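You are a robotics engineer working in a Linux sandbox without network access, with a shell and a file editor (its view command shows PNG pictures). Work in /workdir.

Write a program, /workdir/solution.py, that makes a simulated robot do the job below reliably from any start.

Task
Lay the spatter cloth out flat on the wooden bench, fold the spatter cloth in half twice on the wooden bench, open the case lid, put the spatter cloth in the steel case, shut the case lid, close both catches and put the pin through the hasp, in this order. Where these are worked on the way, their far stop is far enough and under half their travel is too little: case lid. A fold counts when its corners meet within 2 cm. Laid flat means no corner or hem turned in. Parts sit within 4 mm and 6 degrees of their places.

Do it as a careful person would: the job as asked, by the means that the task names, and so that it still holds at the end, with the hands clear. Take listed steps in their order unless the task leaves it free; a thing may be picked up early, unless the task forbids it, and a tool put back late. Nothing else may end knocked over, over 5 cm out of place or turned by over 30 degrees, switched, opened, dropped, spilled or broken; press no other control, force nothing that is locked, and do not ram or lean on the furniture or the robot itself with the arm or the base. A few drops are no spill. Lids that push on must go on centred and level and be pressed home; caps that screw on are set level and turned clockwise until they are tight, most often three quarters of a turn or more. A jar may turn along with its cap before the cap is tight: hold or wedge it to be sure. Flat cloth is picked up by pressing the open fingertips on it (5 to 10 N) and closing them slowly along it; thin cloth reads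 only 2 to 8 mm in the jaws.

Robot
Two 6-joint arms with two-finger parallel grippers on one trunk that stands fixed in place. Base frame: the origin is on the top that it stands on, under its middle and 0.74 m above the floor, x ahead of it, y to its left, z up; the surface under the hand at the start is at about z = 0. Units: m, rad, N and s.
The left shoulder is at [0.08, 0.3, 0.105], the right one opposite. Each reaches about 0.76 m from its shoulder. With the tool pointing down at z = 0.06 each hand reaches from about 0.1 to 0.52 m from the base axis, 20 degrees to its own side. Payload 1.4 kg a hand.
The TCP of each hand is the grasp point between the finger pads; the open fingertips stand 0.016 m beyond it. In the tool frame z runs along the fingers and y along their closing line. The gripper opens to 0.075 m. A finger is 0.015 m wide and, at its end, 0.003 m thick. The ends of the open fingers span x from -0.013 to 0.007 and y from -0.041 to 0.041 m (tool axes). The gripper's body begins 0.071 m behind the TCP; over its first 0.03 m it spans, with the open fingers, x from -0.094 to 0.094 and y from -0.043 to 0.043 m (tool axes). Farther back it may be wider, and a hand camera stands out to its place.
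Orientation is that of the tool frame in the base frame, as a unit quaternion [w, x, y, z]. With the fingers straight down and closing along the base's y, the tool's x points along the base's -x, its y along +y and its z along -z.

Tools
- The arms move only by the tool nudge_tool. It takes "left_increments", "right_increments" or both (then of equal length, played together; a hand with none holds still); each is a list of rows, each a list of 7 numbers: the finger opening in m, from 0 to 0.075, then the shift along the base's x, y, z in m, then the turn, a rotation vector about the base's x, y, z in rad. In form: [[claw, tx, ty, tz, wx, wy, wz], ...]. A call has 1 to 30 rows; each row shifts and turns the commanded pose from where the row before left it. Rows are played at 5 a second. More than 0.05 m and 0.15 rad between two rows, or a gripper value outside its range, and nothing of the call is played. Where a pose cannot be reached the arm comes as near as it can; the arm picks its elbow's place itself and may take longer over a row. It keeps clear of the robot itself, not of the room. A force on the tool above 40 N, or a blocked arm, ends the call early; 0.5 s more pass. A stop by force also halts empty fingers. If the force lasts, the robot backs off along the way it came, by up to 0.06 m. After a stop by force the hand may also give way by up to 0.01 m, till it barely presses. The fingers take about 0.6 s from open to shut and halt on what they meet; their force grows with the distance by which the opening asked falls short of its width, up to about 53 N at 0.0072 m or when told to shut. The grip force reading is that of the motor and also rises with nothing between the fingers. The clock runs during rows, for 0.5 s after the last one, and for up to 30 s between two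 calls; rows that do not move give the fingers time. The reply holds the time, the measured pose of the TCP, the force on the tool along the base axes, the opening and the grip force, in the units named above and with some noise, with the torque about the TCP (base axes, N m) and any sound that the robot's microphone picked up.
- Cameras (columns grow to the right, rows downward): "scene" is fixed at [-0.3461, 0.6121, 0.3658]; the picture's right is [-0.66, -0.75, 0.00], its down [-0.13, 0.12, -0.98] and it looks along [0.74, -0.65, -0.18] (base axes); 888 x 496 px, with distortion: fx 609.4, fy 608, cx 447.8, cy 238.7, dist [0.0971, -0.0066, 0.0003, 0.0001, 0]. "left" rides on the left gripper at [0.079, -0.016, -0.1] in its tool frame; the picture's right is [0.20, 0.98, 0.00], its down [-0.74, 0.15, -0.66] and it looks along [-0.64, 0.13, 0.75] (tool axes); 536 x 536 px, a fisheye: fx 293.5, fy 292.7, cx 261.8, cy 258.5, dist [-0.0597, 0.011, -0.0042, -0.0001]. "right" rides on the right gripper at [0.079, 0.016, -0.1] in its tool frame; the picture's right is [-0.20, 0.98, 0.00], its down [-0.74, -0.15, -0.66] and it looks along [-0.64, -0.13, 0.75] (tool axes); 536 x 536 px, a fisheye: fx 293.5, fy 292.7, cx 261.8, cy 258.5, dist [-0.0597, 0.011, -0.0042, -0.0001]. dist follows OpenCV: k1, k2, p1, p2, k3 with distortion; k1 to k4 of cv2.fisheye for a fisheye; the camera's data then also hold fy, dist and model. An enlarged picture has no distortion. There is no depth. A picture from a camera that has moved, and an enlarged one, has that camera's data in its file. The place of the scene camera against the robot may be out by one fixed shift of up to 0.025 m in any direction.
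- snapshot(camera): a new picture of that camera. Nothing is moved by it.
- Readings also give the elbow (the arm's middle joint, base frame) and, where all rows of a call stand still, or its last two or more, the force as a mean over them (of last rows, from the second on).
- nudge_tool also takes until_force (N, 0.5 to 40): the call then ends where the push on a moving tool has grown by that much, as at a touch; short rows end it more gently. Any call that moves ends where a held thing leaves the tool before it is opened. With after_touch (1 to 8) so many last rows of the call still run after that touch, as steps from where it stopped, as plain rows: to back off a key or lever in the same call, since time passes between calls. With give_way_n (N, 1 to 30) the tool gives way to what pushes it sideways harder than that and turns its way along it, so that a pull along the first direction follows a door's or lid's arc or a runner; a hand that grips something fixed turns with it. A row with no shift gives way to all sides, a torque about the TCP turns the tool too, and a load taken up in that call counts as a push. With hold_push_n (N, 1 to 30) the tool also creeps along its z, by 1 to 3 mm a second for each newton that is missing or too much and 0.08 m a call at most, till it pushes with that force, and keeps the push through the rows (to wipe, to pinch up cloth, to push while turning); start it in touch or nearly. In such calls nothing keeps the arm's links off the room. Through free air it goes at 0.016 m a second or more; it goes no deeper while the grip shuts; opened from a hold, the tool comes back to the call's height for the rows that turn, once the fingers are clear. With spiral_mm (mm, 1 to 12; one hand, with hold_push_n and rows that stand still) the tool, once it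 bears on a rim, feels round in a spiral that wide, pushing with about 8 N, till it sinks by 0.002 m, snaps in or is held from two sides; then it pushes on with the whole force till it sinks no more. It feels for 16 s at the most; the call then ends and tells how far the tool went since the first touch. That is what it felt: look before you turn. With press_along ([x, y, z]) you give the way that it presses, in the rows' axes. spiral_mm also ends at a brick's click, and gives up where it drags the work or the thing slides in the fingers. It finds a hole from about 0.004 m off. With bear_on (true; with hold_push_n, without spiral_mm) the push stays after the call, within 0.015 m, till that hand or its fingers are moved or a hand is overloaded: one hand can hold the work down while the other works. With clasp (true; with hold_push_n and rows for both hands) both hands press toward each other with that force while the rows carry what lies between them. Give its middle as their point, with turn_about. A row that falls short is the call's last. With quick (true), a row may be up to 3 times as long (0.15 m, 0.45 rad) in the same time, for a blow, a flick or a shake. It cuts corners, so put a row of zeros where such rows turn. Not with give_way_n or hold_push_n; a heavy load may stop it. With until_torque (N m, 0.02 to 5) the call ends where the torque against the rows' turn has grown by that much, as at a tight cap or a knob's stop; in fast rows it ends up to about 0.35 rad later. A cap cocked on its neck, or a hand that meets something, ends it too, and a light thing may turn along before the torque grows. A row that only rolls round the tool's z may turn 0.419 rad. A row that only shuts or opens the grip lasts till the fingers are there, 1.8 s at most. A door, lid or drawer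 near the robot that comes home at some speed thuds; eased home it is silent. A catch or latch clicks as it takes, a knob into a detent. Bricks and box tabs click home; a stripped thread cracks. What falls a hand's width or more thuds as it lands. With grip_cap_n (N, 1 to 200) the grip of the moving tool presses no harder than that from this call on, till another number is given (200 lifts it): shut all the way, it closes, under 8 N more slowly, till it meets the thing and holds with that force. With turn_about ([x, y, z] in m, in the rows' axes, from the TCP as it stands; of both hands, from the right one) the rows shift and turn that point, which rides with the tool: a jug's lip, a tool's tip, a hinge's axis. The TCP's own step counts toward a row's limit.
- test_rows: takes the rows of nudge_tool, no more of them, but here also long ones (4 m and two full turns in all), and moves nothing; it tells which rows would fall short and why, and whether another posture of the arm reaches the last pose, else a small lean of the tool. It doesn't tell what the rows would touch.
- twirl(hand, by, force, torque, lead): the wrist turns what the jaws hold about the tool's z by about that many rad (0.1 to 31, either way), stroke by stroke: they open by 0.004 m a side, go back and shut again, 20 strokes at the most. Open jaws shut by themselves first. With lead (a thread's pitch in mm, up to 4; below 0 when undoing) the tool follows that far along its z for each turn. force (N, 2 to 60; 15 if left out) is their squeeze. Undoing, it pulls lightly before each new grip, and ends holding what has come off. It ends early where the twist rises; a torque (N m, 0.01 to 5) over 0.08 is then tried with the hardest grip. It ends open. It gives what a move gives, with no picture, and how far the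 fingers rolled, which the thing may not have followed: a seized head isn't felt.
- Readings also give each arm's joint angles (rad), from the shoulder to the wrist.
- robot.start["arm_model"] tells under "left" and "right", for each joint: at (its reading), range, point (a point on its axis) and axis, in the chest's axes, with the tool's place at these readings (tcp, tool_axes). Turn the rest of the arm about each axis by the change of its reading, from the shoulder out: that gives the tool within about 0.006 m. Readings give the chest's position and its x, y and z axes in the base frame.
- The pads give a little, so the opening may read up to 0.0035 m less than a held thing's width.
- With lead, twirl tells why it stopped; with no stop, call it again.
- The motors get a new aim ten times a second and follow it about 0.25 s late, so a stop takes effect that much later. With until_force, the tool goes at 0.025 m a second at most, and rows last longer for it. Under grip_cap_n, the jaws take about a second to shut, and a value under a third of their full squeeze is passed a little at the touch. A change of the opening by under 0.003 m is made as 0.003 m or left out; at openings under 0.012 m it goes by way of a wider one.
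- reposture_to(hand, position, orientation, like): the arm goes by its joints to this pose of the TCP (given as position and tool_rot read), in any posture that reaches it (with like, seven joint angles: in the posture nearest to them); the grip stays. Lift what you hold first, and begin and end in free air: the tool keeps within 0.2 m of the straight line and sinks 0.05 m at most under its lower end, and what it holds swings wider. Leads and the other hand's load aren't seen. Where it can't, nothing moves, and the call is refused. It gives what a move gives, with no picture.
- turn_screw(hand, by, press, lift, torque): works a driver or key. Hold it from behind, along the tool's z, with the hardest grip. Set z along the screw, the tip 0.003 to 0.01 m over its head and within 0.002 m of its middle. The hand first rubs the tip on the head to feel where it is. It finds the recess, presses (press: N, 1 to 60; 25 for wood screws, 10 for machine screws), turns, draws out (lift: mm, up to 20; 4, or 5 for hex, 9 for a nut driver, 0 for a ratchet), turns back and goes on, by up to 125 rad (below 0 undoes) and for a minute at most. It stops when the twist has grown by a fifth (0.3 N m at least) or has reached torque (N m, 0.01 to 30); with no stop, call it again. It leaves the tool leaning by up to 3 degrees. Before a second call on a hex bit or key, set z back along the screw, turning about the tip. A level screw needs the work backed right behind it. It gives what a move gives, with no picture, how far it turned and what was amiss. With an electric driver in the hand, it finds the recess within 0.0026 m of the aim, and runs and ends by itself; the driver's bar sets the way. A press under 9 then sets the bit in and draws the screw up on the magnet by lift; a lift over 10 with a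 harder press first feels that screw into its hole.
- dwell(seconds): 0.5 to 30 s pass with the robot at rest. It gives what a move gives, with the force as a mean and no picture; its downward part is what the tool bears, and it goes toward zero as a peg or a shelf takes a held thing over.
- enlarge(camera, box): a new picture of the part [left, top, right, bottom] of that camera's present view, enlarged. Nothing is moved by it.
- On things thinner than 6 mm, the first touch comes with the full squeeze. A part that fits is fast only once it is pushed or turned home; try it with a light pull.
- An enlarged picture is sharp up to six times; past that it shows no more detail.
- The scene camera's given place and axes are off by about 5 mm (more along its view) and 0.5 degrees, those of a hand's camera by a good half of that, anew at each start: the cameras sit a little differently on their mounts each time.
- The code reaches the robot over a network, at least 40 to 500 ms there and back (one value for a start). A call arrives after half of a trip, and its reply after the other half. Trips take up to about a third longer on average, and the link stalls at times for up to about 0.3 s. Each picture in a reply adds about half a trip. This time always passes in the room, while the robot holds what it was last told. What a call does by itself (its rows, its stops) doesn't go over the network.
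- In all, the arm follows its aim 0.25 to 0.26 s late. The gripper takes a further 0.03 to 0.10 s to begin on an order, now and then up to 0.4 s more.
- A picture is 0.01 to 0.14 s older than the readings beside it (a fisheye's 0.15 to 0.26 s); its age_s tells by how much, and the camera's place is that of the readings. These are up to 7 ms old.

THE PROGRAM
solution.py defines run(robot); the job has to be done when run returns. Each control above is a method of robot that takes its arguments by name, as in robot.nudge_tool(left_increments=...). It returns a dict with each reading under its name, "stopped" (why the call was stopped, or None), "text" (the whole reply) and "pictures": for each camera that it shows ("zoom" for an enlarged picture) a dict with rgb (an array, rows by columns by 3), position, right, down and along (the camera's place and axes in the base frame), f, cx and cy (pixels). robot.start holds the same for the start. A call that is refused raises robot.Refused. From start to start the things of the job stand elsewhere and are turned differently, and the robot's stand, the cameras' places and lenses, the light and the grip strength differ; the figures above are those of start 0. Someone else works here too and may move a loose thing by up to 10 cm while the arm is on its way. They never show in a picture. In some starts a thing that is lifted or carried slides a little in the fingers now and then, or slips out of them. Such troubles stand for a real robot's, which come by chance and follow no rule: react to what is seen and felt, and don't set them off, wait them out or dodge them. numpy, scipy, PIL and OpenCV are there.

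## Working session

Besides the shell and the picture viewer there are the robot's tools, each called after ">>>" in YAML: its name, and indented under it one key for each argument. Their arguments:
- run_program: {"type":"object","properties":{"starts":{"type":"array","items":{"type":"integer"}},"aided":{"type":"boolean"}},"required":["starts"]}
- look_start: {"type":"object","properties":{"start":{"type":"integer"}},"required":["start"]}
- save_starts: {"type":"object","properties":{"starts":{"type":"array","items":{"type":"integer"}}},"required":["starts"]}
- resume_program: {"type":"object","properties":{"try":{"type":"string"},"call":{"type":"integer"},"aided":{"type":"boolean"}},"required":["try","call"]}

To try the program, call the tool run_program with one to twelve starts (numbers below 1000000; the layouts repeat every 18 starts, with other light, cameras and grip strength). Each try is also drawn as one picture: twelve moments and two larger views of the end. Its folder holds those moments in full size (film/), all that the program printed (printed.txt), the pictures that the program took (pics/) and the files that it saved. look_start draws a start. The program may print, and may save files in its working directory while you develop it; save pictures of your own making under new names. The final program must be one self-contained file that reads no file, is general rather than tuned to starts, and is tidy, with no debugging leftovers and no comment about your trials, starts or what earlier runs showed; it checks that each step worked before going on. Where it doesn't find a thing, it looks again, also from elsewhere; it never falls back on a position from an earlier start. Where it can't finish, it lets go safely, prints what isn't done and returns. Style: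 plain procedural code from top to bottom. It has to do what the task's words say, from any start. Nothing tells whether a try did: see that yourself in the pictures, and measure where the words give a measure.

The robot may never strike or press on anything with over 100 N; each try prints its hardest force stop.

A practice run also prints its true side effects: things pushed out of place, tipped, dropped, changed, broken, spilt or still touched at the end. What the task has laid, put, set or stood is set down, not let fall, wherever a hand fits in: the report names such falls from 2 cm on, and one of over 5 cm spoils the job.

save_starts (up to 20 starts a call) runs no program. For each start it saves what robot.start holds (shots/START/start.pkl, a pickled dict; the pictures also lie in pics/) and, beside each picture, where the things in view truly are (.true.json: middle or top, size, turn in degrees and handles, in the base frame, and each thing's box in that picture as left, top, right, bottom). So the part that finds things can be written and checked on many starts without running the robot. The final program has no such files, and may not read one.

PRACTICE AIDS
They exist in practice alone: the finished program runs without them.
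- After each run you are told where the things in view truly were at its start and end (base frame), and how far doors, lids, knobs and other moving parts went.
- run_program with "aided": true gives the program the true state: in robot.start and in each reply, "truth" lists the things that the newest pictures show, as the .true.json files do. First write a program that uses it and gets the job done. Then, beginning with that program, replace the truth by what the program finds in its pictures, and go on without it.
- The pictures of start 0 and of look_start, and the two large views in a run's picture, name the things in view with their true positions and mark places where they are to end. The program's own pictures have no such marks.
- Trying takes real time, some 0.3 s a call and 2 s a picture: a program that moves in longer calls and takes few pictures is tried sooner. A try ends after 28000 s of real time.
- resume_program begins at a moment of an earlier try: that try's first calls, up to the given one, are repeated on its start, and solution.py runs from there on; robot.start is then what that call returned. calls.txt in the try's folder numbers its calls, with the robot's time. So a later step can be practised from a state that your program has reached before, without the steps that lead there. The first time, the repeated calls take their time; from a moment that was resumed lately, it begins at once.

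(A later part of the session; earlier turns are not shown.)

>>> run_program:
  starts: [108,112,115,116,118,0,4,7,10,8,12,17]
  aided: true

```text
start 108: the program ran to its end; ended at 396 s after 229 calls; force stops 0; side effects: none; picture: runs/032_start108/film.png
truly, at the start (base frame, m): spatter cloth middle [0.361, -0.178, 0.016], its own corners [[0.397, -0.097, 0.001], [0.461, -0.24, 0.001], [0.394, -0.152, 0.048], [0.254, -0.112, 0.001]], 30% lying open; wooden bench top [0.295, 0.2, 0.0], turned 90.0 degrees; case lid middle [0.37, 0.088, 0.054], turned to -0.0 degrees (shut 0.0, open 102.0); steel case top [0.37, 0.095, 0.004], turned 0.0 degrees; locking pin middle [0.114, 0.11, 0.008], turned 70.0 degrees; bracket rib middle [0.435, 0.34, 0.041], turned -90.0 degrees; clamp nut middle [0.345, 0.332, 0.022], turned -90.0 degrees; clamp strap middle [0.375, 0.39, 0.025], turned -90.0 degrees; clamp nut middle [0.27, 0.332, 0.022], turned -90.0 degrees; clamp strap middle [0.375, 0.446, 0.025], turned -90.0 degrees; box leaflet middle [0.589, -0.31, 0.133], turned -90.0 degrees; heel pin middle [0.26, 0.39, 0.025], turned -90.0 degrees; stop pin middle [0.2, 0.334, 0.035], turned -90.0 degrees; heel pin middle [0.26, 0.446, 0.025], turned -90.0 degrees; tee weld sample middle [0.295, -0.465, 0.022], turned -90.0 degrees; steel case middle [0.356, 0.083, 0.025], turned 0.0 degrees
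truly, at the end (base frame, m): spatter cloth middle [0.325, -0.24, 0.015], its own corners [[0.343, -0.131, 0.001], [0.427, -0.238, 0.002], [0.428, -0.197, 0.001], [0.272, -0.292, 0.014]], 30% lying open; wooden bench top [0.295, 0.2, 0.0], turned 90.0 degrees; case lid middle [0.37, 0.088, 0.054], turned to -0.0 degrees (shut 0.0, open 102.0); locking pin middle [0.114, 0.11, 0.008], turned 70.0 degrees; stop pin middle [0.2, 0.334, 0.035], turned -90.0 degrees; clamp nut middle [0.27, 0.332, 0.022], turned -90.0 degrees; clamp nut middle [0.345, 0.332, 0.022], turned -90.0 degrees; clamp strap middle [0.375, 0.39, 0.025], turned -90.0 degrees; butt weld sample middle [0.21, -0.439, 0.018], turned -90.0 degrees; bracket rib middle [0.435, 0.34, 0.041], turned -90.0 degrees; tee weld sample middle [0.295, -0.465, 0.022], turned -90.0 degrees; lap weld sample middle [0.21, -0.502, 0.018], turned -90.0 degrees; near case catch middle [0.3, -0.053, 0.03], turned to 50.0 degrees (shut 0.0, open 50.0); corner weld sample middle [0.295, -0.545, 0.022], turned -90.0 degrees; steel case middle [0.356, 0.083, 0.025], turned 0.0 degrees; pipe weld sample middle [0.21, -0.568, 0.022], turned -90.0 degrees
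truly, parts that move: case lid turns from 0 (shut) to 102 (open) degrees: -0 at the start, -0 to -0 on the way, -0 at the end; near case catch turns from 0 (shut) to 50 (open) degrees: 50 at the start, 50 to 50 on the way, 50 at the end; far case catch turns from 0 (shut) to 50 (open) degrees: 50 at the start, 50 to 50 on the way, 50 at the end

start 112: the program ran to its end; ended at 504 s after 235 calls; force stops 0; side effects: none; picture: runs/032_start112/film.png
truly, at the start (base frame, m): spatter cloth middle [0.399, -0.202, 0.018], its own corners [[0.433, -0.127, 0.005], [0.494, -0.268, 0.001], [0.456, -0.222, 0.032], [0.278, -0.161, 0.001]], 29% lying open; wooden bench top [0.345, 0.2, 0.0], turned 90.0 degrees; case lid middle [0.42, 0.088, 0.054], turned to -0.0 degrees (shut 0.0, open 102.0); steel case top [0.42, 0.095, 0.004], turned 0.0 degrees; locking pin middle [0.189, 0.137, 0.008], turned 63.0 degrees; clamp nut middle [0.395, 0.332, 0.022], turned -90.0 degrees; bracket rib middle [0.485, 0.34, 0.041], turned -90.0 degrees; clamp nut middle [0.32, 0.332, 0.022], turned -90.0 degrees; clamp strap middle [0.425, 0.39, 0.025], turned -90.0 degrees; heel pin middle [0.31, 0.39, 0.025], turned -90.0 degrees; stop pin middle [0.25, 0.334, 0.035], turned -90.0 degrees; clamp strap middle [0.425, 0.446, 0.025], turned -90.0 degrees; stop pin middle [0.25, 0.39, 0.035], turned -90.0 degrees; heel pin middle [0.31, 0.446, 0.025], turned -90.0 degrees; tee weld sample middle [0.345, -0.465, 0.022], turned -90.0 degrees; butt weld sample middle [0.26, -0.439, 0.018], turned -90.0 degrees
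truly, at the end (base frame, m): spatter cloth middle [0.343, -0.272, 0.008], its own corners [[0.409, -0.222, 0.002], [0.417, -0.223, 0.005], [0.425, -0.237, 0.001], [0.404, -0.178, 0.001]], 27% lying open; wooden bench top [0.345, 0.2, 0.0], turned 90.0 degrees; case lid middle [0.42, 0.088, 0.054], turned to -0.0 degrees (shut 0.0, open 102.0); locking pin middle [0.189, 0.137, 0.008], turned 63.0 degrees; stop pin middle [0.25, 0.334, 0.035], turned -90.0 degrees; stop pin middle [0.25, 0.39, 0.035], turned -90.0 degrees; clamp nut middle [0.32, 0.332, 0.022], turned -90.0 degrees; heel pin middle [0.31, 0.39, 0.025], turned -90.0 degrees; stop pin middle [0.25, 0.446, 0.035], turned -90.0 degrees; heel pin middle [0.31, 0.446, 0.025], turned -90.0 degrees; clamp nut middle [0.395, 0.332, 0.022], turned -90.0 degrees; clamp strap middle [0.425, 0.39, 0.025], turned -90.0 degrees; near case catch middle [0.35, -0.053, 0.03], turned to 50.0 degrees (shut 0.0, open 50.0); clamp strap middle [0.425, 0.446, 0.025], turned -90.0 degrees; butt weld sample middle [0.26, -0.439, 0.018], turned -90.0 degrees; bracket rib middle [0.485, 0.34, 0.041], turned -90.0 degrees
truly, parts that move: case lid turns from 0 (shut) to 102 (open) degrees: -0 at the start, -0 to -0 on the way, -0 at the end; near case catch turns from 0 (shut) to 50 (open) degrees: 50 at the start, 50 to 50 on the way, 50 at the end; far case catch turns from 0 (shut) to 50 (open) degrees: 50 at the start, 50 to 50 on the way, 50 at the end

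start 115: the program ran to its end; ended at 343 s after 188 calls; force stops 0; side effects: spatter cloth is still touched; picture: runs/032_start115/film.png
truly, at the start (base frame, m): spatter cloth middle [0.381, -0.283, 0.021], its own corners [[0.446, -0.232, 0.002], [0.417, -0.383, 0.001], [0.398, -0.347, 0.066], [0.313, -0.163, 0.004]], 28% lying open; wooden bench top [0.345, 0.15, 0.0], turned 90.0 degrees; case lid middle [0.42, 0.038, 0.054], turned to -0.0 degrees (shut 0.0, open 102.0); steel case top [0.42, 0.045, 0.004], turned 0.0 degrees; locking pin middle [0.248, 0.154, 0.008], turned 152.0 degrees; clamp nut middle [0.395, 0.282, 0.022], turned -90.0 degrees; clamp strap middle [0.425, 0.34, 0.025], turned -90.0 degrees; bracket rib middle [0.485, 0.29, 0.041], turned -90.0 degrees; clamp nut middle [0.32, 0.282, 0.022], turned -90.0 degrees; heel pin middle [0.31, 0.34, 0.025], turned -90.0 degrees; clamp strap middle [0.425, 0.396, 0.025], turned -90.0 degrees; heel pin middle [0.31, 0.396, 0.025], turned -90.0 degrees; stop pin middle [0.25, 0.284, 0.035], turned -90.0 degrees; stop pin middle [0.25, 0.34, 0.035], turned -90.0 degrees; stop pin middle [0.25, 0.396, 0.035], turned -90.0 degrees; near case catch middle [0.35, -0.103, 0.03], turned to 50.0 degrees (shut 0.0, open 50.0)
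truly, at the end (base frame, m): spatter cloth middle [0.288, -0.284, 0.003], its own corners [[0.187, -0.15, 0.018], [0.435, -0.133, 0.001], [0.433, -0.439, 0.001], [0.168, -0.425, 0.001]], 90% lying open; case lid middle [0.42, 0.038, 0.054], turned to -0.0 degrees (shut 0.0, open 102.0); locking pin middle [0.248, 0.154, 0.008], turned 152.0 degrees; butt weld sample middle [0.26, -0.489, 0.018], turned -90.0 degrees; lap weld sample middle [0.26, -0.552, 0.018], turned -90.0 degrees; near case catch middle [0.35, -0.103, 0.03], turned to 50.0 degrees (shut 0.0, open 50.0); tee weld sample middle [0.345, -0.515, 0.022], turned -90.0 degrees; pipe weld sample middle [0.26, -0.618, 0.022], turned -90.0 degrees; corner weld sample middle [0.345, -0.595, 0.022], turned -90.0 degrees; steel case middle [0.406, 0.033, 0.025], turned 0.0 degrees; far case catch middle [0.49, -0.103, 0.03], turned to 50.0 degrees (shut 0.0, open 50.0)
truly, parts that move: case lid turns from 0 (shut) to 102 (open) degrees: -0 at the start, -0 to -0 on the way, -0 at the end; near case catch turns from 0 (shut) to 50 (open) degrees: 50 at the start, 50 to 50 on the way, 50 at the end; far case catch turns from 0 (shut) to 50 (open) degrees: 50 at the start, 50 to 50 on the way, 50 at the end
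 > LIMIT and not getattr(D, 'over', 0): D.over = 1; raise RuntimeError('time')
                                                                           ^^^^^^^^^^^^^^^^^^^^^^^^^^
RuntimeError: time

start 116: the program ran to its end; ended at 341 s after 199 calls; force stops 0; side effects: none; picture: runs/032_start116/film.png
truly, at the start (base frame, m): spatter cloth middle [0.272, -0.174, 0.015], its own corners [[0.309, -0.096, 0.001], [0.373, -0.231, 0.002], [0.261, -0.129, 0.036], [0.171, -0.112, 0.001]], 30% lying open; wooden bench top [0.245, 0.25, 0.0], turned 90.0 degrees; case lid middle [0.32, 0.138, 0.054], turned to -0.0 degrees (shut 0.0, open 102.0); steel case top [0.32, 0.145, 0.004], turned 0.0 degrees; locking pin middle [0.156, 0.009, 0.008], turned -34.0 degrees; bracket rib middle [0.385, 0.39, 0.041], turned -90.0 degrees; box leaflet middle [0.539, -0.26, 0.133], turned -90.0 degrees; clamp nut middle [0.295, 0.382, 0.022], turned -90.0 degrees; clamp strap middle [0.325, 0.44, 0.025], turned -90.0 degrees; steel case middle [0.306, 0.133, 0.025], turned 0.0 degrees; clamp nut middle [0.22, 0.382, 0.022], turned -90.0 degrees; tee weld sample middle [0.245, -0.415, 0.022], turned -90.0 degrees; clamp strap middle [0.325, 0.496, 0.025], turned -90.0 degrees; heel pin middle [0.21, 0.44, 0.025], turned -90.0 degrees; corner weld sample middle [0.245, -0.495, 0.022], turned -90.0 degrees; heel pin middle [0.21, 0.496, 0.025], turned -90.0 degrees
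truly, at the end (base frame, m): spatter cloth middle [0.287, -0.191, 0.004], its own corners [[0.188, -0.057, 0.017], [0.409, -0.038, 0.001], [0.425, -0.342, 0.001], [0.161, -0.337, 0.001]], 83% lying open; case lid middle [0.32, 0.138, 0.054], turned to -0.0 degrees (shut 0.0, open 102.0); locking pin middle [0.156, 0.009, 0.008], turned -34.0 degrees; butt weld sample middle [0.16, -0.389, 0.018], turned -90.0 degrees; tee weld sample middle [0.245, -0.415, 0.022], turned -90.0 degrees; lap weld sample middle [0.16, -0.452, 0.018], turned -90.0 degrees; corner weld sample middle [0.245, -0.495, 0.022], turned -90.0 degrees; clamp nut middle [0.295, 0.382, 0.022], turned -90.0 degrees; clamp nut middle [0.22, 0.382, 0.022], turned -90.0 degrees; stop pin middle [0.15, 0.384, 0.035], turned -90.0 degrees; bracket rib middle [0.385, 0.39, 0.041], turned -90.0 degrees; heel pin middle [0.21, 0.44, 0.025], turned -90.0 degrees; clamp strap middle [0.325, 0.44, 0.025], turned -90.0 degrees; stop pin middle [0.15, 0.44, 0.035], turned -90.0 degrees; heel pin middle [0.21, 0.496, 0.025], turned -90.0 degrees; steel case middle [0.306, 0.133, 0.025], turned 0.0 degrees
truly, parts that move: case lid turns from 0 (shut) to 102 (open) degrees: -0 at the start, -0 to -0 on the way, -0 at the end; near case catch turns from 0 (shut) to 50 (open) degrees: 50 at the start, 50 to 50 on the way, 50 at the end; far case catch turns from 0 (shut) to 50 (open) degrees: 50 at the start, 50 to 50 on the way, 50 at the end
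 > LIMIT and not getattr(D, 'over', 0): D.over = 1; raise RuntimeError('time')
                                                                           ^^^^^^^^^^^^^^^^^^^^^^^^^^
RuntimeError: time

start 118: the program ran to its end; ended at 381 s after 217 calls; force stops 1, the hardest at 40 N; side effects: none; picture: runs/032_start118/film.png
truly, at the start (base frame, m): spatter cloth middle [0.332, -0.211, 0.019], its own corners [[0.383, -0.148, 0.001], [0.397, -0.301, 0.001], [0.374, -0.216, 0.053], [0.266, -0.121, 0.001]], 27% lying open; wooden bench top [0.345, 0.2, 0.0], turned 90.0 degrees; case lid middle [0.42, 0.088, 0.054], turned to -0.0 degrees (shut 0.0, open 102.0); steel case top [0.42, 0.095, 0.004], turned 0.0 degrees; clamp nut middle [0.395, 0.332, 0.022], turned -90.0 degrees; bracket rib middle [0.485, 0.34, 0.041], turned -90.0 degrees; clamp nut middle [0.32, 0.332, 0.022], turned -90.0 degrees; clamp strap middle [0.425, 0.39, 0.025], turned -90.0 degrees; heel pin middle [0.31, 0.39, 0.025], turned -90.0 degrees; stop pin middle [0.25, 0.334, 0.035], turned -90.0 degrees; clamp strap middle [0.425, 0.446, 0.025], turned -90.0 degrees; stop pin middle [0.25, 0.39, 0.035], turned -90.0 degrees; heel pin middle [0.31, 0.446, 0.025], turned -90.0 degrees; tee weld sample middle [0.345, -0.465, 0.022], turned -90.0 degrees; butt weld sample middle [0.26, -0.439, 0.018], turned -90.0 degrees; stop pin middle [0.25, 0.446, 0.035], turned -90.0 degrees
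truly, at the end (base frame, m): spatter cloth middle [0.337, -0.318, 0.005], its own corners [[0.407, -0.249, 0.001], [0.421, -0.252, 0.008], [0.401, -0.267, 0.001], [0.387, -0.254, 0.001]], 28% lying open; wooden bench top [0.345, 0.2, 0.0], turned 90.0 degrees; case lid middle [0.42, 0.088, 0.054], turned to -0.0 degrees (shut 0.0, open 102.0); locking pin middle [0.121, 0.057, 0.008], turned 117.0 degrees; stop pin middle [0.25, 0.334, 0.035], turned -90.0 degrees; stop pin middle [0.25, 0.39, 0.035], turned -90.0 degrees; clamp nut middle [0.32, 0.332, 0.022], turned -90.0 degrees; heel pin middle [0.31, 0.39, 0.025], turned -90.0 degrees; butt weld sample middle [0.26, -0.439, 0.018], turned -90.0 degrees; stop pin middle [0.25, 0.446, 0.035], turned -90.0 degrees; tee weld sample middle [0.345, -0.465, 0.022], turned -90.0 degrees; heel pin middle [0.31, 0.446, 0.025], turned -90.0 degrees; clamp nut middle [0.395, 0.332, 0.022], turned -90.0 degrees; lap weld sample middle [0.26, -0.502, 0.018], turned -90.0 degrees; clamp strap middle [0.425, 0.39, 0.025], turned -90.0 degrees; clamp strap middle [0.425, 0.446, 0.025], turned -90.0 degrees
truly, parts that move: case lid turns from 0 (shut) to 102 (open) degrees: -0 at the start, -0 to -0 on the way, -0 at the end; near case catch turns from 0 (shut) to 50 (open) degrees: 50 at the start, 50 to 50 on the way, 50 at the end; far case catch turns from 0 (shut) to 50 (open) degrees: 50 at the start, 50 to 50 on the way, 50 at the end

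start 0: the program ran to its end; ended at 521 s after 265 calls; force stops 0; side effects: none; picture: runs/032_start0/film.png
truly, at the start (base frame, m): spatter cloth middle [0.361, -0.178, 0.016], its own corners [[0.397, -0.097, 0.001], [0.461, -0.24, 0.001], [0.394, -0.152, 0.048], [0.254, -0.112, 0.001]], 30% lying open; wooden bench top [0.295, 0.2, 0.0], turned 90.0 degrees; case lid middle [0.37, 0.088, 0.054], turned to -0.0 degrees (shut 0.0, open 102.0); steel case top [0.37, 0.095, 0.004], turned 0.0 degrees; locking pin middle [0.114, 0.11, 0.008], turned 70.0 degrees; bracket rib middle [0.435, 0.34, 0.041], turned -90.0 degrees; clamp nut middle [0.345, 0.332, 0.022], turned -90.0 degrees; clamp strap middle [0.375, 0.39, 0.025], turned -90.0 degrees; clamp nut middle [0.27, 0.332, 0.022], turned -90.0 degrees; clamp strap middle [0.375, 0.446, 0.025], turned -90.0 degrees; box leaflet middle [0.589, -0.31, 0.133], turned -90.0 degrees; heel pin middle [0.26, 0.39, 0.025], turned -90.0 degrees; stop pin middle [0.2, 0.334, 0.035], turned -90.0 degrees; heel pin middle [0.26, 0.446, 0.025], turned -90.0 degrees; tee weld sample middle [0.295, -0.465, 0.022], turned -90.0 degrees; steel case middle [0.356, 0.083, 0.025], turned 0.0 degrees
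truly, at the end (base frame, m): spatter cloth middle [0.31, -0.238, 0.018], its own corners [[0.301, -0.252, 0.001], [0.38, -0.173, 0.005], [0.379, -0.176, 0.001], [0.278, -0.257, 0.001]], 23% lying open; case lid middle [0.37, 0.088, 0.054], turned to -0.0 degrees (shut 0.0, open 102.0); locking pin middle [0.114, 0.11, 0.008], turned 70.0 degrees; stop pin middle [0.2, 0.334, 0.035], turned -90.0 degrees; clamp nut middle [0.27, 0.332, 0.022], turned -90.0 degrees; heel pin middle [0.26, 0.39, 0.025], turned -90.0 degrees; stop pin middle [0.2, 0.39, 0.035], turned -90.0 degrees; clamp nut middle [0.345, 0.332, 0.022], turned -90.0 degrees; heel pin middle [0.26, 0.446, 0.025], turned -90.0 degrees; stop pin middle [0.2, 0.446, 0.035], turned -90.0 degrees; clamp strap middle [0.375, 0.39, 0.025], turned -90.0 degrees; butt weld sample middle [0.21, -0.439, 0.018], turned -90.0 degrees; bracket rib middle [0.435, 0.34, 0.041], turned -90.0 degrees; clamp strap middle [0.375, 0.446, 0.025], turned -90.0 degrees; tee weld sample middle [0.295, -0.465, 0.022], turned -90.0 degrees; lap weld sample middle [0.21, -0.502, 0.018], turned -90.0 degrees
truly, parts that move: case lid turns from 0 (shut) to 102 (open) degrees: -0 at the start, -0 to -0 on the way, -0 at the end; near case catch turns from 0 (shut) to 50 (open) degrees: 50 at the start, 50 to 50 on the way, 50 at the end; far case catch turns from 0 (shut) to 50 (open) degrees: 50 at the start, 50 to 50 on the way, 50 at the end
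 > LIMIT and not getattr(D, 'over', 0): D.over = 1; raise RuntimeError('time')
                                                                           ^^^^^^^^^^^^^^^^^^^^^^^^^^
RuntimeError: time

start 4: the program ran to its end; ended at 473 s after 259 calls; force stops 0; side effects: none; picture: runs/032_start4/film.png
truly, at the start (base frame, m): spatter cloth middle [0.399, -0.202, 0.018], its own corners [[0.433, -0.127, 0.005], [0.494, -0.268, 0.001], [0.456, -0.222, 0.032], [0.278, -0.161, 0.001]], 29% lying open; wooden bench top [0.345, 0.2, 0.0], turned 90.0 degrees; case lid middle [0.42, 0.088, 0.054], turned to -0.0 degrees (shut 0.0, open 102.0); locking pin middle [0.189, 0.137, 0.008], turned 63.0 degrees; clamp nut middle [0.395, 0.332, 0.022], turned -90.0 degrees; bracket rib middle [0.485, 0.34, 0.041], turned -90.0 degrees; clamp nut middle [0.32, 0.332, 0.022], turned -90.0 degrees; clamp strap middle [0.425, 0.39, 0.025], turned -90.0 degrees; heel pin middle [0.31, 0.39, 0.025], turned -90.0 degrees; stop pin middle [0.25, 0.334, 0.035], turned -90.0 degrees; clamp strap middle [0.425, 0.446, 0.025], turned -90.0 degrees; stop pin middle [0.25, 0.39, 0.035], turned -90.0 degrees; heel pin middle [0.31, 0.446, 0.025], turned -90.0 degrees; tee weld sample middle [0.345, -0.465, 0.022], turned -90.0 degrees; butt weld sample middle [0.26, -0.439, 0.018], turned -90.0 degrees; stop pin middle [0.25, 0.446, 0.035], turned -90.0 degrees
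truly, at the end (base frame, m): spatter cloth middle [0.309, -0.304, 0.012], its own corners [[0.369, -0.22, 0.001], [0.36, -0.259, 0.005], [0.332, -0.233, 0.003], [0.362, -0.224, 0.001]], 24% lying open; wooden bench top [0.345, 0.2, 0.0], turned 90.0 degrees; case lid middle [0.42, 0.088, 0.054], turned to -0.0 degrees (shut 0.0, open 102.0); locking pin middle [0.189, 0.137, 0.008], turned 63.0 degrees; stop pin middle [0.25, 0.334, 0.035], turned -90.0 degrees; stop pin middle [0.25, 0.39, 0.035], turned -90.0 degrees; clamp nut middle [0.32, 0.332, 0.022], turned -90.0 degrees; heel pin middle [0.31, 0.39, 0.025], turned -90.0 degrees; stop pin middle [0.25, 0.446, 0.035], turned -90.0 degrees; heel pin middle [0.31, 0.446, 0.025], turned -90.0 degrees; clamp nut middle [0.395, 0.332, 0.022], turned -90.0 degrees; butt weld sample middle [0.258, -0.441, 0.018], turned -94.0 degrees; clamp strap middle [0.425, 0.39, 0.025], turned -90.0 degrees; near case catch middle [0.35, -0.053, 0.03], turned to 50.0 degrees (shut 0.0, open 50.0); clamp strap middle [0.425, 0.446, 0.025], turned -90.0 degrees; bracket rib middle [0.485, 0.34, 0.041], turned -90.0 degrees
truly, parts that move: case lid turns from 0 (shut) to 102 (open) degrees: -0 at the start, -0 to -0 on the way, -0 at the end; near case catch turns from 0 (shut) to 50 (open) degrees: 50 at the start, 50 to 50 on the way, 50 at the end; far case catch turns from 0 (shut) to 50 (open) degrees: 50 at the start, 50 to 50 on the way, 50 at the end

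start 7: the program ran to its end; ended at 243 s after 136 calls; force stops 0; side effects: none; picture: runs/032_start7/film.png
truly, at the start (base frame, m): spatter cloth middle [0.381, -0.283, 0.021], its own corners [[0.446, -0.232, 0.002], [0.417, -0.383, 0.001], [0.398, -0.347, 0.066], [0.313, -0.163, 0.004]], 28% lying open; wooden bench top [0.345, 0.15, 0.0], turned 90.0 degrees; case lid middle [0.42, 0.038, 0.054], turned to -0.0 degrees (shut 0.0, open 102.0); steel case top [0.42, 0.045, 0.004], turned 0.0 degrees; locking pin middle [0.248, 0.154, 0.008], turned 152.0 degrees; clamp nut middle [0.395, 0.282, 0.022], turned -90.0 degrees; clamp strap middle [0.425, 0.34, 0.025], turned -90.0 degrees; bracket rib middle [0.485, 0.29, 0.041], turned -90.0 degrees; clamp nut middle [0.32, 0.282, 0.022], turned -90.0 degrees; heel pin middle [0.31, 0.34, 0.025], turned -90.0 degrees; clamp strap middle [0.425, 0.396, 0.025], turned -90.0 degrees; heel pin middle [0.31, 0.396, 0.025], turned -90.0 degrees; stop pin middle [0.25, 0.284, 0.035], turned -90.0 degrees; stop pin middle [0.25, 0.34, 0.035], turned -90.0 degrees; stop pin middle [0.25, 0.396, 0.035], turned -90.0 degrees; near case catch middle [0.35, -0.103, 0.03], turned to 50.0 degrees (shut 0.0, open 50.0)
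truly, at the end (base frame, m): spatter cloth middle [0.299, -0.285, 0.003], its own corners [[0.161, -0.125, 0.001], [0.419, -0.132, 0.001], [0.45, -0.432, 0.001], [0.151, -0.434, 0.002]], 94% lying open; wooden bench top [0.345, 0.15, 0.0], turned 90.0 degrees; case lid middle [0.42, 0.038, 0.054], turned to -0.0 degrees (shut 0.0, open 102.0); locking pin middle [0.248, 0.154, 0.008], turned 152.0 degrees; near case catch middle [0.35, -0.103, 0.03], turned to 50.0 degrees (shut 0.0, open 50.0); butt weld sample middle [0.26, -0.489, 0.018], turned -90.0 degrees; tee weld sample middle [0.345, -0.515, 0.022], turned -90.0 degrees; lap weld sample middle [0.26, -0.552, 0.018], turned -90.0 degrees; far case catch middle [0.49, -0.103, 0.03], turned to 50.0 degrees (shut 0.0, open 50.0); corner weld sample middle [0.345, -0.595, 0.022], turned -90.0 degrees; pipe weld sample middle [0.26, -0.618, 0.022], turned -90.0 degrees; steel case middle [0.406, 0.033, 0.025], turned 0.0 degrees; box leaflet middle [0.639, -0.36, 0.133], turned -90.0 degrees
truly, parts that move: case lid turns from 0 (shut) to 102 (open) degrees: -0 at the start, -0 to -0 on the way, -0 at the end; near case catch turns from 0 (shut) to 50 (open) degrees: 50 at the start, 50 to 50 on the way, 50 at the end; far case catch turns from 0 (shut) to 50 (open) degrees: 50 at the start, 50 to 50 on the way, 50 at the end

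start 10: the program ran to its end; ended at 430 s after 237 calls; force stops 0; side effects: none; picture: runs/032_start10/film.png
truly, at the start (base frame, m): spatter cloth middle [0.332, -0.211, 0.019], its own corners [[0.383, -0.148, 0.001], [0.397, -0.301, 0.001], [0.374, -0.216, 0.053], [0.266, -0.121, 0.001]], 27% lying open; wooden bench top [0.345, 0.2, 0.0], turned 90.0 degrees; case lid middle [0.42, 0.088, 0.054], turned to -0.0 degrees (shut 0.0, open 102.0); steel case top [0.42, 0.095, 0.004], turned 0.0 degrees; clamp nut middle [0.395, 0.332, 0.022], turned -90.0 degrees; bracket rib middle [0.485, 0.34, 0.041], turned -90.0 degrees; clamp nut middle [0.32, 0.332, 0.022], turned -90.0 degrees; clamp strap middle [0.425, 0.39, 0.025], turned -90.0 degrees; heel pin middle [0.31, 0.39, 0.025], turned -90.0 degrees; stop pin middle [0.25, 0.334, 0.035], turned -90.0 degrees; clamp strap middle [0.425, 0.446, 0.025], turned -90.0 degrees; stop pin middle [0.25, 0.39, 0.035], turned -90.0 degrees; heel pin middle [0.31, 0.446, 0.025], turned -90.0 degrees; tee weld sample middle [0.345, -0.465, 0.022], turned -90.0 degrees; butt weld sample middle [0.26, -0.439, 0.018], turned -90.0 degrees; stop pin middle [0.25, 0.446, 0.035], turned -90.0 degrees
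truly, at the end (base frame, m): spatter cloth middle [0.317, -0.256, 0.021], its own corners [[0.298, -0.199, 0.001], [0.396, -0.238, 0.007], [0.341, -0.187, 0.013], [0.315, -0.337, 0.013]], 17% lying open; wooden bench top [0.345, 0.2, 0.0], turned 90.0 degrees; case lid middle [0.42, 0.088, 0.054], turned to -0.0 degrees (shut 0.0, open 102.0); locking pin middle [0.121, 0.057, 0.008], turned 117.0 degrees; stop pin middle [0.25, 0.334, 0.035], turned -90.0 degrees; stop pin middle [0.25, 0.39, 0.035], turned -90.0 degrees; clamp nut middle [0.32, 0.332, 0.022], turned -90.0 degrees; heel pin middle [0.31, 0.39, 0.025], turned -90.0 degrees; stop pin middle [0.25, 0.446, 0.035], turned -90.0 degrees; butt weld sample middle [0.26, -0.439, 0.018], turned -90.0 degrees; heel pin middle [0.31, 0.446, 0.025], turned -90.0 degrees; clamp nut middle [0.395, 0.332, 0.022], turned -90.0 degrees; tee weld sample middle [0.345, -0.465, 0.022], turned -90.0 degrees; clamp strap middle [0.425, 0.39, 0.025], turned -90.0 degrees; lap weld sample middle [0.26, -0.502, 0.018], turned -90.0 degrees; near case catch middle [0.35, -0.053, 0.03], turned to 50.0 degrees (shut 0.0, open 50.0)
truly, parts that move: case lid turns from 0 (shut) to 102 (open) degrees: -0 at the start, -0 to -0 on the way, -0 at the end; near case catch turns from 0 (shut) to 50 (open) degrees: 50 at the start, 50 to 50 on the way, 50 at the end; far case catch turns from 0 (shut) to 50 (open) degrees: 50 at the start, 50 to 50 on the way, 50 at the end

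start 8: the program ran to its end; ended at 342 s after 185 calls; force stops 0; side effects: none; picture: runs/032_start8/film.png
truly, at the start (base frame, m): spatter cloth middle [0.272, -0.174, 0.015], its own corners [[0.309, -0.096, 0.001], [0.373, -0.231, 0.002], [0.261, -0.129, 0.036], [0.171, -0.112, 0.001]], 30% lying open; wooden bench top [0.245, 0.25, 0.0], turned 90.0 degrees; case lid middle [0.32, 0.138, 0.054], turned to -0.0 degrees (shut 0.0, open 102.0); steel case top [0.32, 0.145, 0.004], turned 0.0 degrees; locking pin middle [0.156, 0.009, 0.008], turned -34.0 degrees; bracket rib middle [0.385, 0.39, 0.041], turned -90.0 degrees; box leaflet middle [0.539, -0.26, 0.133], turned -90.0 degrees; clamp nut middle [0.295, 0.382, 0.022], turned -90.0 degrees; clamp strap middle [0.325, 0.44, 0.025], turned -90.0 degrees; steel case middle [0.306, 0.133, 0.025], turned 0.0 degrees; clamp nut middle [0.22, 0.382, 0.022], turned -90.0 degrees; tee weld sample middle [0.245, -0.415, 0.022], turned -90.0 degrees; clamp strap middle [0.325, 0.496, 0.025], turned -90.0 degrees; heel pin middle [0.21, 0.44, 0.025], turned -90.0 degrees; corner weld sample middle [0.245, -0.495, 0.022], turned -90.0 degrees; stop pin middle [0.15, 0.384, 0.035], turned -90.0 degrees
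truly, at the end (base frame, m): spatter cloth middle [0.312, -0.169, 0.006], its own corners [[0.365, -0.002, 0.003], [0.444, -0.147, 0.003], [0.308, -0.358, 0.001], [0.141, -0.111, 0.001]], 65% lying open; wooden bench top [0.245, 0.25, 0.0], turned 90.0 degrees; case lid middle [0.32, 0.138, 0.054], turned to -0.0 degrees (shut 0.0, open 102.0); steel case top [0.32, 0.145, 0.004], turned 0.0 degrees; locking pin middle [0.156, 0.009, 0.008], turned -34.0 degrees; clamp nut middle [0.295, 0.382, 0.022], turned -90.0 degrees; clamp nut middle [0.22, 0.382, 0.022], turned -90.0 degrees; butt weld sample middle [0.16, -0.389, 0.018], turned -90.0 degrees; tee weld sample middle [0.245, -0.415, 0.022], turned -90.0 degrees; stop pin middle [0.15, 0.384, 0.035], turned -90.0 degrees; bracket rib middle [0.385, 0.39, 0.041], turned -90.0 degrees; heel pin middle [0.21, 0.44, 0.025], turned -90.0 degrees; clamp strap middle [0.325, 0.44, 0.025], turned -90.0 degrees; stop pin middle [0.15, 0.44, 0.035], turned -90.0 degrees; lap weld sample middle [0.16, -0.452, 0.018], turned -90.0 degrees; heel pin middle [0.21, 0.496, 0.025], turned -90.0 degrees
truly, parts that move: case lid turns from 0 (shut) to 102 (open) degrees: -0 at the start, -0 to -0 on the way, -0 at the end; near case catch turns from 0 (shut) to 50 (open) degrees: 50 at the start, 50 to 50 on the way, 50 at the end; far case catch turns from 0 (shut) to 50 (open) degrees: 50 at the start, 50 to 50 on the way, 50 at the end
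 > LIMIT and not getattr(D, 'over', 0): D.over = 1; raise RuntimeError('time')
                                                                           ^^^^^^^^^^^^^^^^^^^^^^^^^^
RuntimeError: time

start 12: the program ran to its end; ended at 491 s after 232 calls; force stops 0; side effects: none; picture: runs/032_start12/film.png
truly, at the start (base frame, m): spatter cloth middle [0.366, -0.316, 0.015], its own corners [[0.4, -0.227, 0.001], [0.465, -0.373, 0.002], [0.353, -0.283, 0.035], [0.268, -0.251, 0.001]], 31% lying open; wooden bench top [0.345, 0.15, 0.0], turned 90.0 degrees; case lid middle [0.42, 0.038, 0.054], turned to -0.0 degrees (shut 0.0, open 102.0); steel case top [0.42, 0.045, 0.004], turned 0.0 degrees; locking pin middle [0.244, 0.079, 0.008], turned 52.0 degrees; clamp nut middle [0.395, 0.282, 0.022], turned -90.0 degrees; clamp strap middle [0.425, 0.34, 0.025], turned -90.0 degrees; bracket rib middle [0.485, 0.29, 0.041], turned -90.0 degrees; clamp nut middle [0.32, 0.282, 0.022], turned -90.0 degrees; heel pin middle [0.31, 0.34, 0.025], turned -90.0 degrees; clamp strap middle [0.425, 0.396, 0.025], turned -90.0 degrees; heel pin middle [0.31, 0.396, 0.025], turned -90.0 degrees; stop pin middle [0.25, 0.284, 0.035], turned -90.0 degrees; stop pin middle [0.25, 0.34, 0.035], turned -90.0 degrees; stop pin middle [0.25, 0.396, 0.035], turned -90.0 degrees; near case catch middle [0.35, -0.103, 0.03], turned to 50.0 degrees (shut 0.0, open 50.0)
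truly, at the end (base frame, m): spatter cloth middle [0.294, -0.361, 0.004], its own corners [[0.345, -0.275, 0.003], [0.34, -0.276, 0.008], [0.356, -0.285, 0.001], [0.348, -0.279, 0.001]], 27% lying open; case lid middle [0.42, 0.038, 0.054], turned to -0.0 degrees (shut 0.0, open 102.0); locking pin middle [0.244, 0.079, 0.008], turned 52.0 degrees; stop pin middle [0.25, 0.34, 0.035], turned -90.0 degrees; stop pin middle [0.25, 0.284, 0.035], turned -90.0 degrees; heel pin middle [0.31, 0.34, 0.025], turned -90.0 degrees; clamp nut middle [0.32, 0.282, 0.022], turned -90.0 degrees; heel pin middle [0.31, 0.396, 0.025], turned -90.0 degrees; clamp nut middle [0.395, 0.282, 0.022], turned -90.0 degrees; butt weld sample middle [0.26, -0.489, 0.018], turned -90.0 degrees; clamp strap middle [0.425, 0.34, 0.025], turned -90.0 degrees; clamp strap middle [0.425, 0.396, 0.025], turned -90.0 degrees; near case catch middle [0.35, -0.103, 0.03], turned to 50.0 degrees (shut 0.0, open 50.0); tee weld sample middle [0.345, -0.515, 0.022], turned -90.0 degrees; bracket rib middle [0.485, 0.29, 0.041], turned -90.0 degrees; lap weld sample middle [0.26, -0.552, 0.018], turned -90.0 degrees
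truly, parts that move: case lid turns from 0 (shut) to 102 (open) degrees: -0 at the start, -0 to -0 on the way, -0 at the end; near case catch turns from 0 (shut) to 50 (open) degrees: 50 at the start, 50 to 50 on the way, 50 at the end; far case catch turns from 0 (shut) to 50 (open) degrees: 50 at the start, 50 to 50 on the way, 50 at the end

start 17: the program ran to its end; ended at 469 s after 227 calls; force stops 0; side effects: none; picture: runs/032_start17/film.png
truly, at the start (base frame, m): spatter cloth middle [0.3, -0.147, 0.019], its own corners [[0.337, -0.094, 0.001], [0.374, -0.229, 0.001], [0.361, -0.15, 0.062], [0.203, -0.057, 0.001]], 27% lying open; wooden bench top [0.245, 0.3, 0.0], turned 90.0 degrees; case lid middle [0.32, 0.188, 0.054], turned to -0.0 degrees (shut 0.0, open 102.0); steel case top [0.32, 0.195, 0.004], turned 0.0 degrees; locking pin middle [0.078, 0.104, 0.008], turned -110.0 degrees; bracket rib middle [0.385, 0.44, 0.041], turned -90.0 degrees; box leaflet middle [0.539, -0.21, 0.133], turned -90.0 degrees; steel case middle [0.306, 0.183, 0.025], turned 0.0 degrees; clamp nut middle [0.295, 0.432, 0.022], turned -90.0 degrees; tee weld sample middle [0.245, -0.365, 0.022], turned -90.0 degrees; clamp strap middle [0.325, 0.49, 0.025], turned -90.0 degrees; corner weld sample middle [0.245, -0.445, 0.022], turned -90.0 degrees; clamp nut middle [0.22, 0.432, 0.022], turned -90.0 degrees; far case catch middle [0.39, 0.047, 0.03], turned to 50.0 degrees (shut 0.0, open 50.0); butt weld sample middle [0.16, -0.339, 0.018], turned -90.0 degrees; clamp strap middle [0.325, 0.546, 0.025], turned -90.0 degrees
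truly, at the end (base frame, m): spatter cloth middle [0.365, -0.191, 0.01], its own corners [[0.404, -0.086, 0.001], [0.41, -0.088, 0.002], [0.421, -0.151, 0.001], [0.412, -0.127, 0.001]], 26% lying open; case lid middle [0.32, 0.188, 0.054], turned to -0.0 degrees (shut 0.0, open 102.0); locking pin middle [0.078, 0.104, 0.008], turned -110.0 degrees; box leaflet middle [0.539, -0.21, 0.133], turned -90.0 degrees; clamp nut middle [0.295, 0.432, 0.022], turned -90.0 degrees; clamp nut middle [0.22, 0.432, 0.022], turned -90.0 degrees; stop pin middle [0.15, 0.434, 0.035], turned -90.0 degrees; steel case middle [0.306, 0.183, 0.025], turned 0.0 degrees; bracket rib middle [0.385, 0.44, 0.041], turned -90.0 degrees; tee weld sample middle [0.245, -0.365, 0.022], turned -90.0 degrees; heel pin middle [0.21, 0.49, 0.025], turned -90.0 degrees; clamp strap middle [0.325, 0.49, 0.025], turned -90.0 degrees; stop pin middle [0.15, 0.49, 0.035], turned -90.0 degrees; butt weld sample middle [0.16, -0.339, 0.018], turned -90.0 degrees; heel pin middle [0.21, 0.546, 0.025], turned -90.0 degrees; far case catch middle [0.39, 0.047, 0.03], turned to 50.0 degrees (shut 0.0, open 50.0)
truly, parts that move: case lid turns from 0 (shut) to 102 (open) degrees: -0 at the start, -0 to -0 on the way, -0 at the end; far case catch turns from 0 (shut) to 50 (open) degrees: 50 at the start, 50 to 50 on the way, 50 at the end; near case catch turns from 0 (shut) to 50 (open) degrees: 50 at the start, 50 to 50 on the way, 50 at the end
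```

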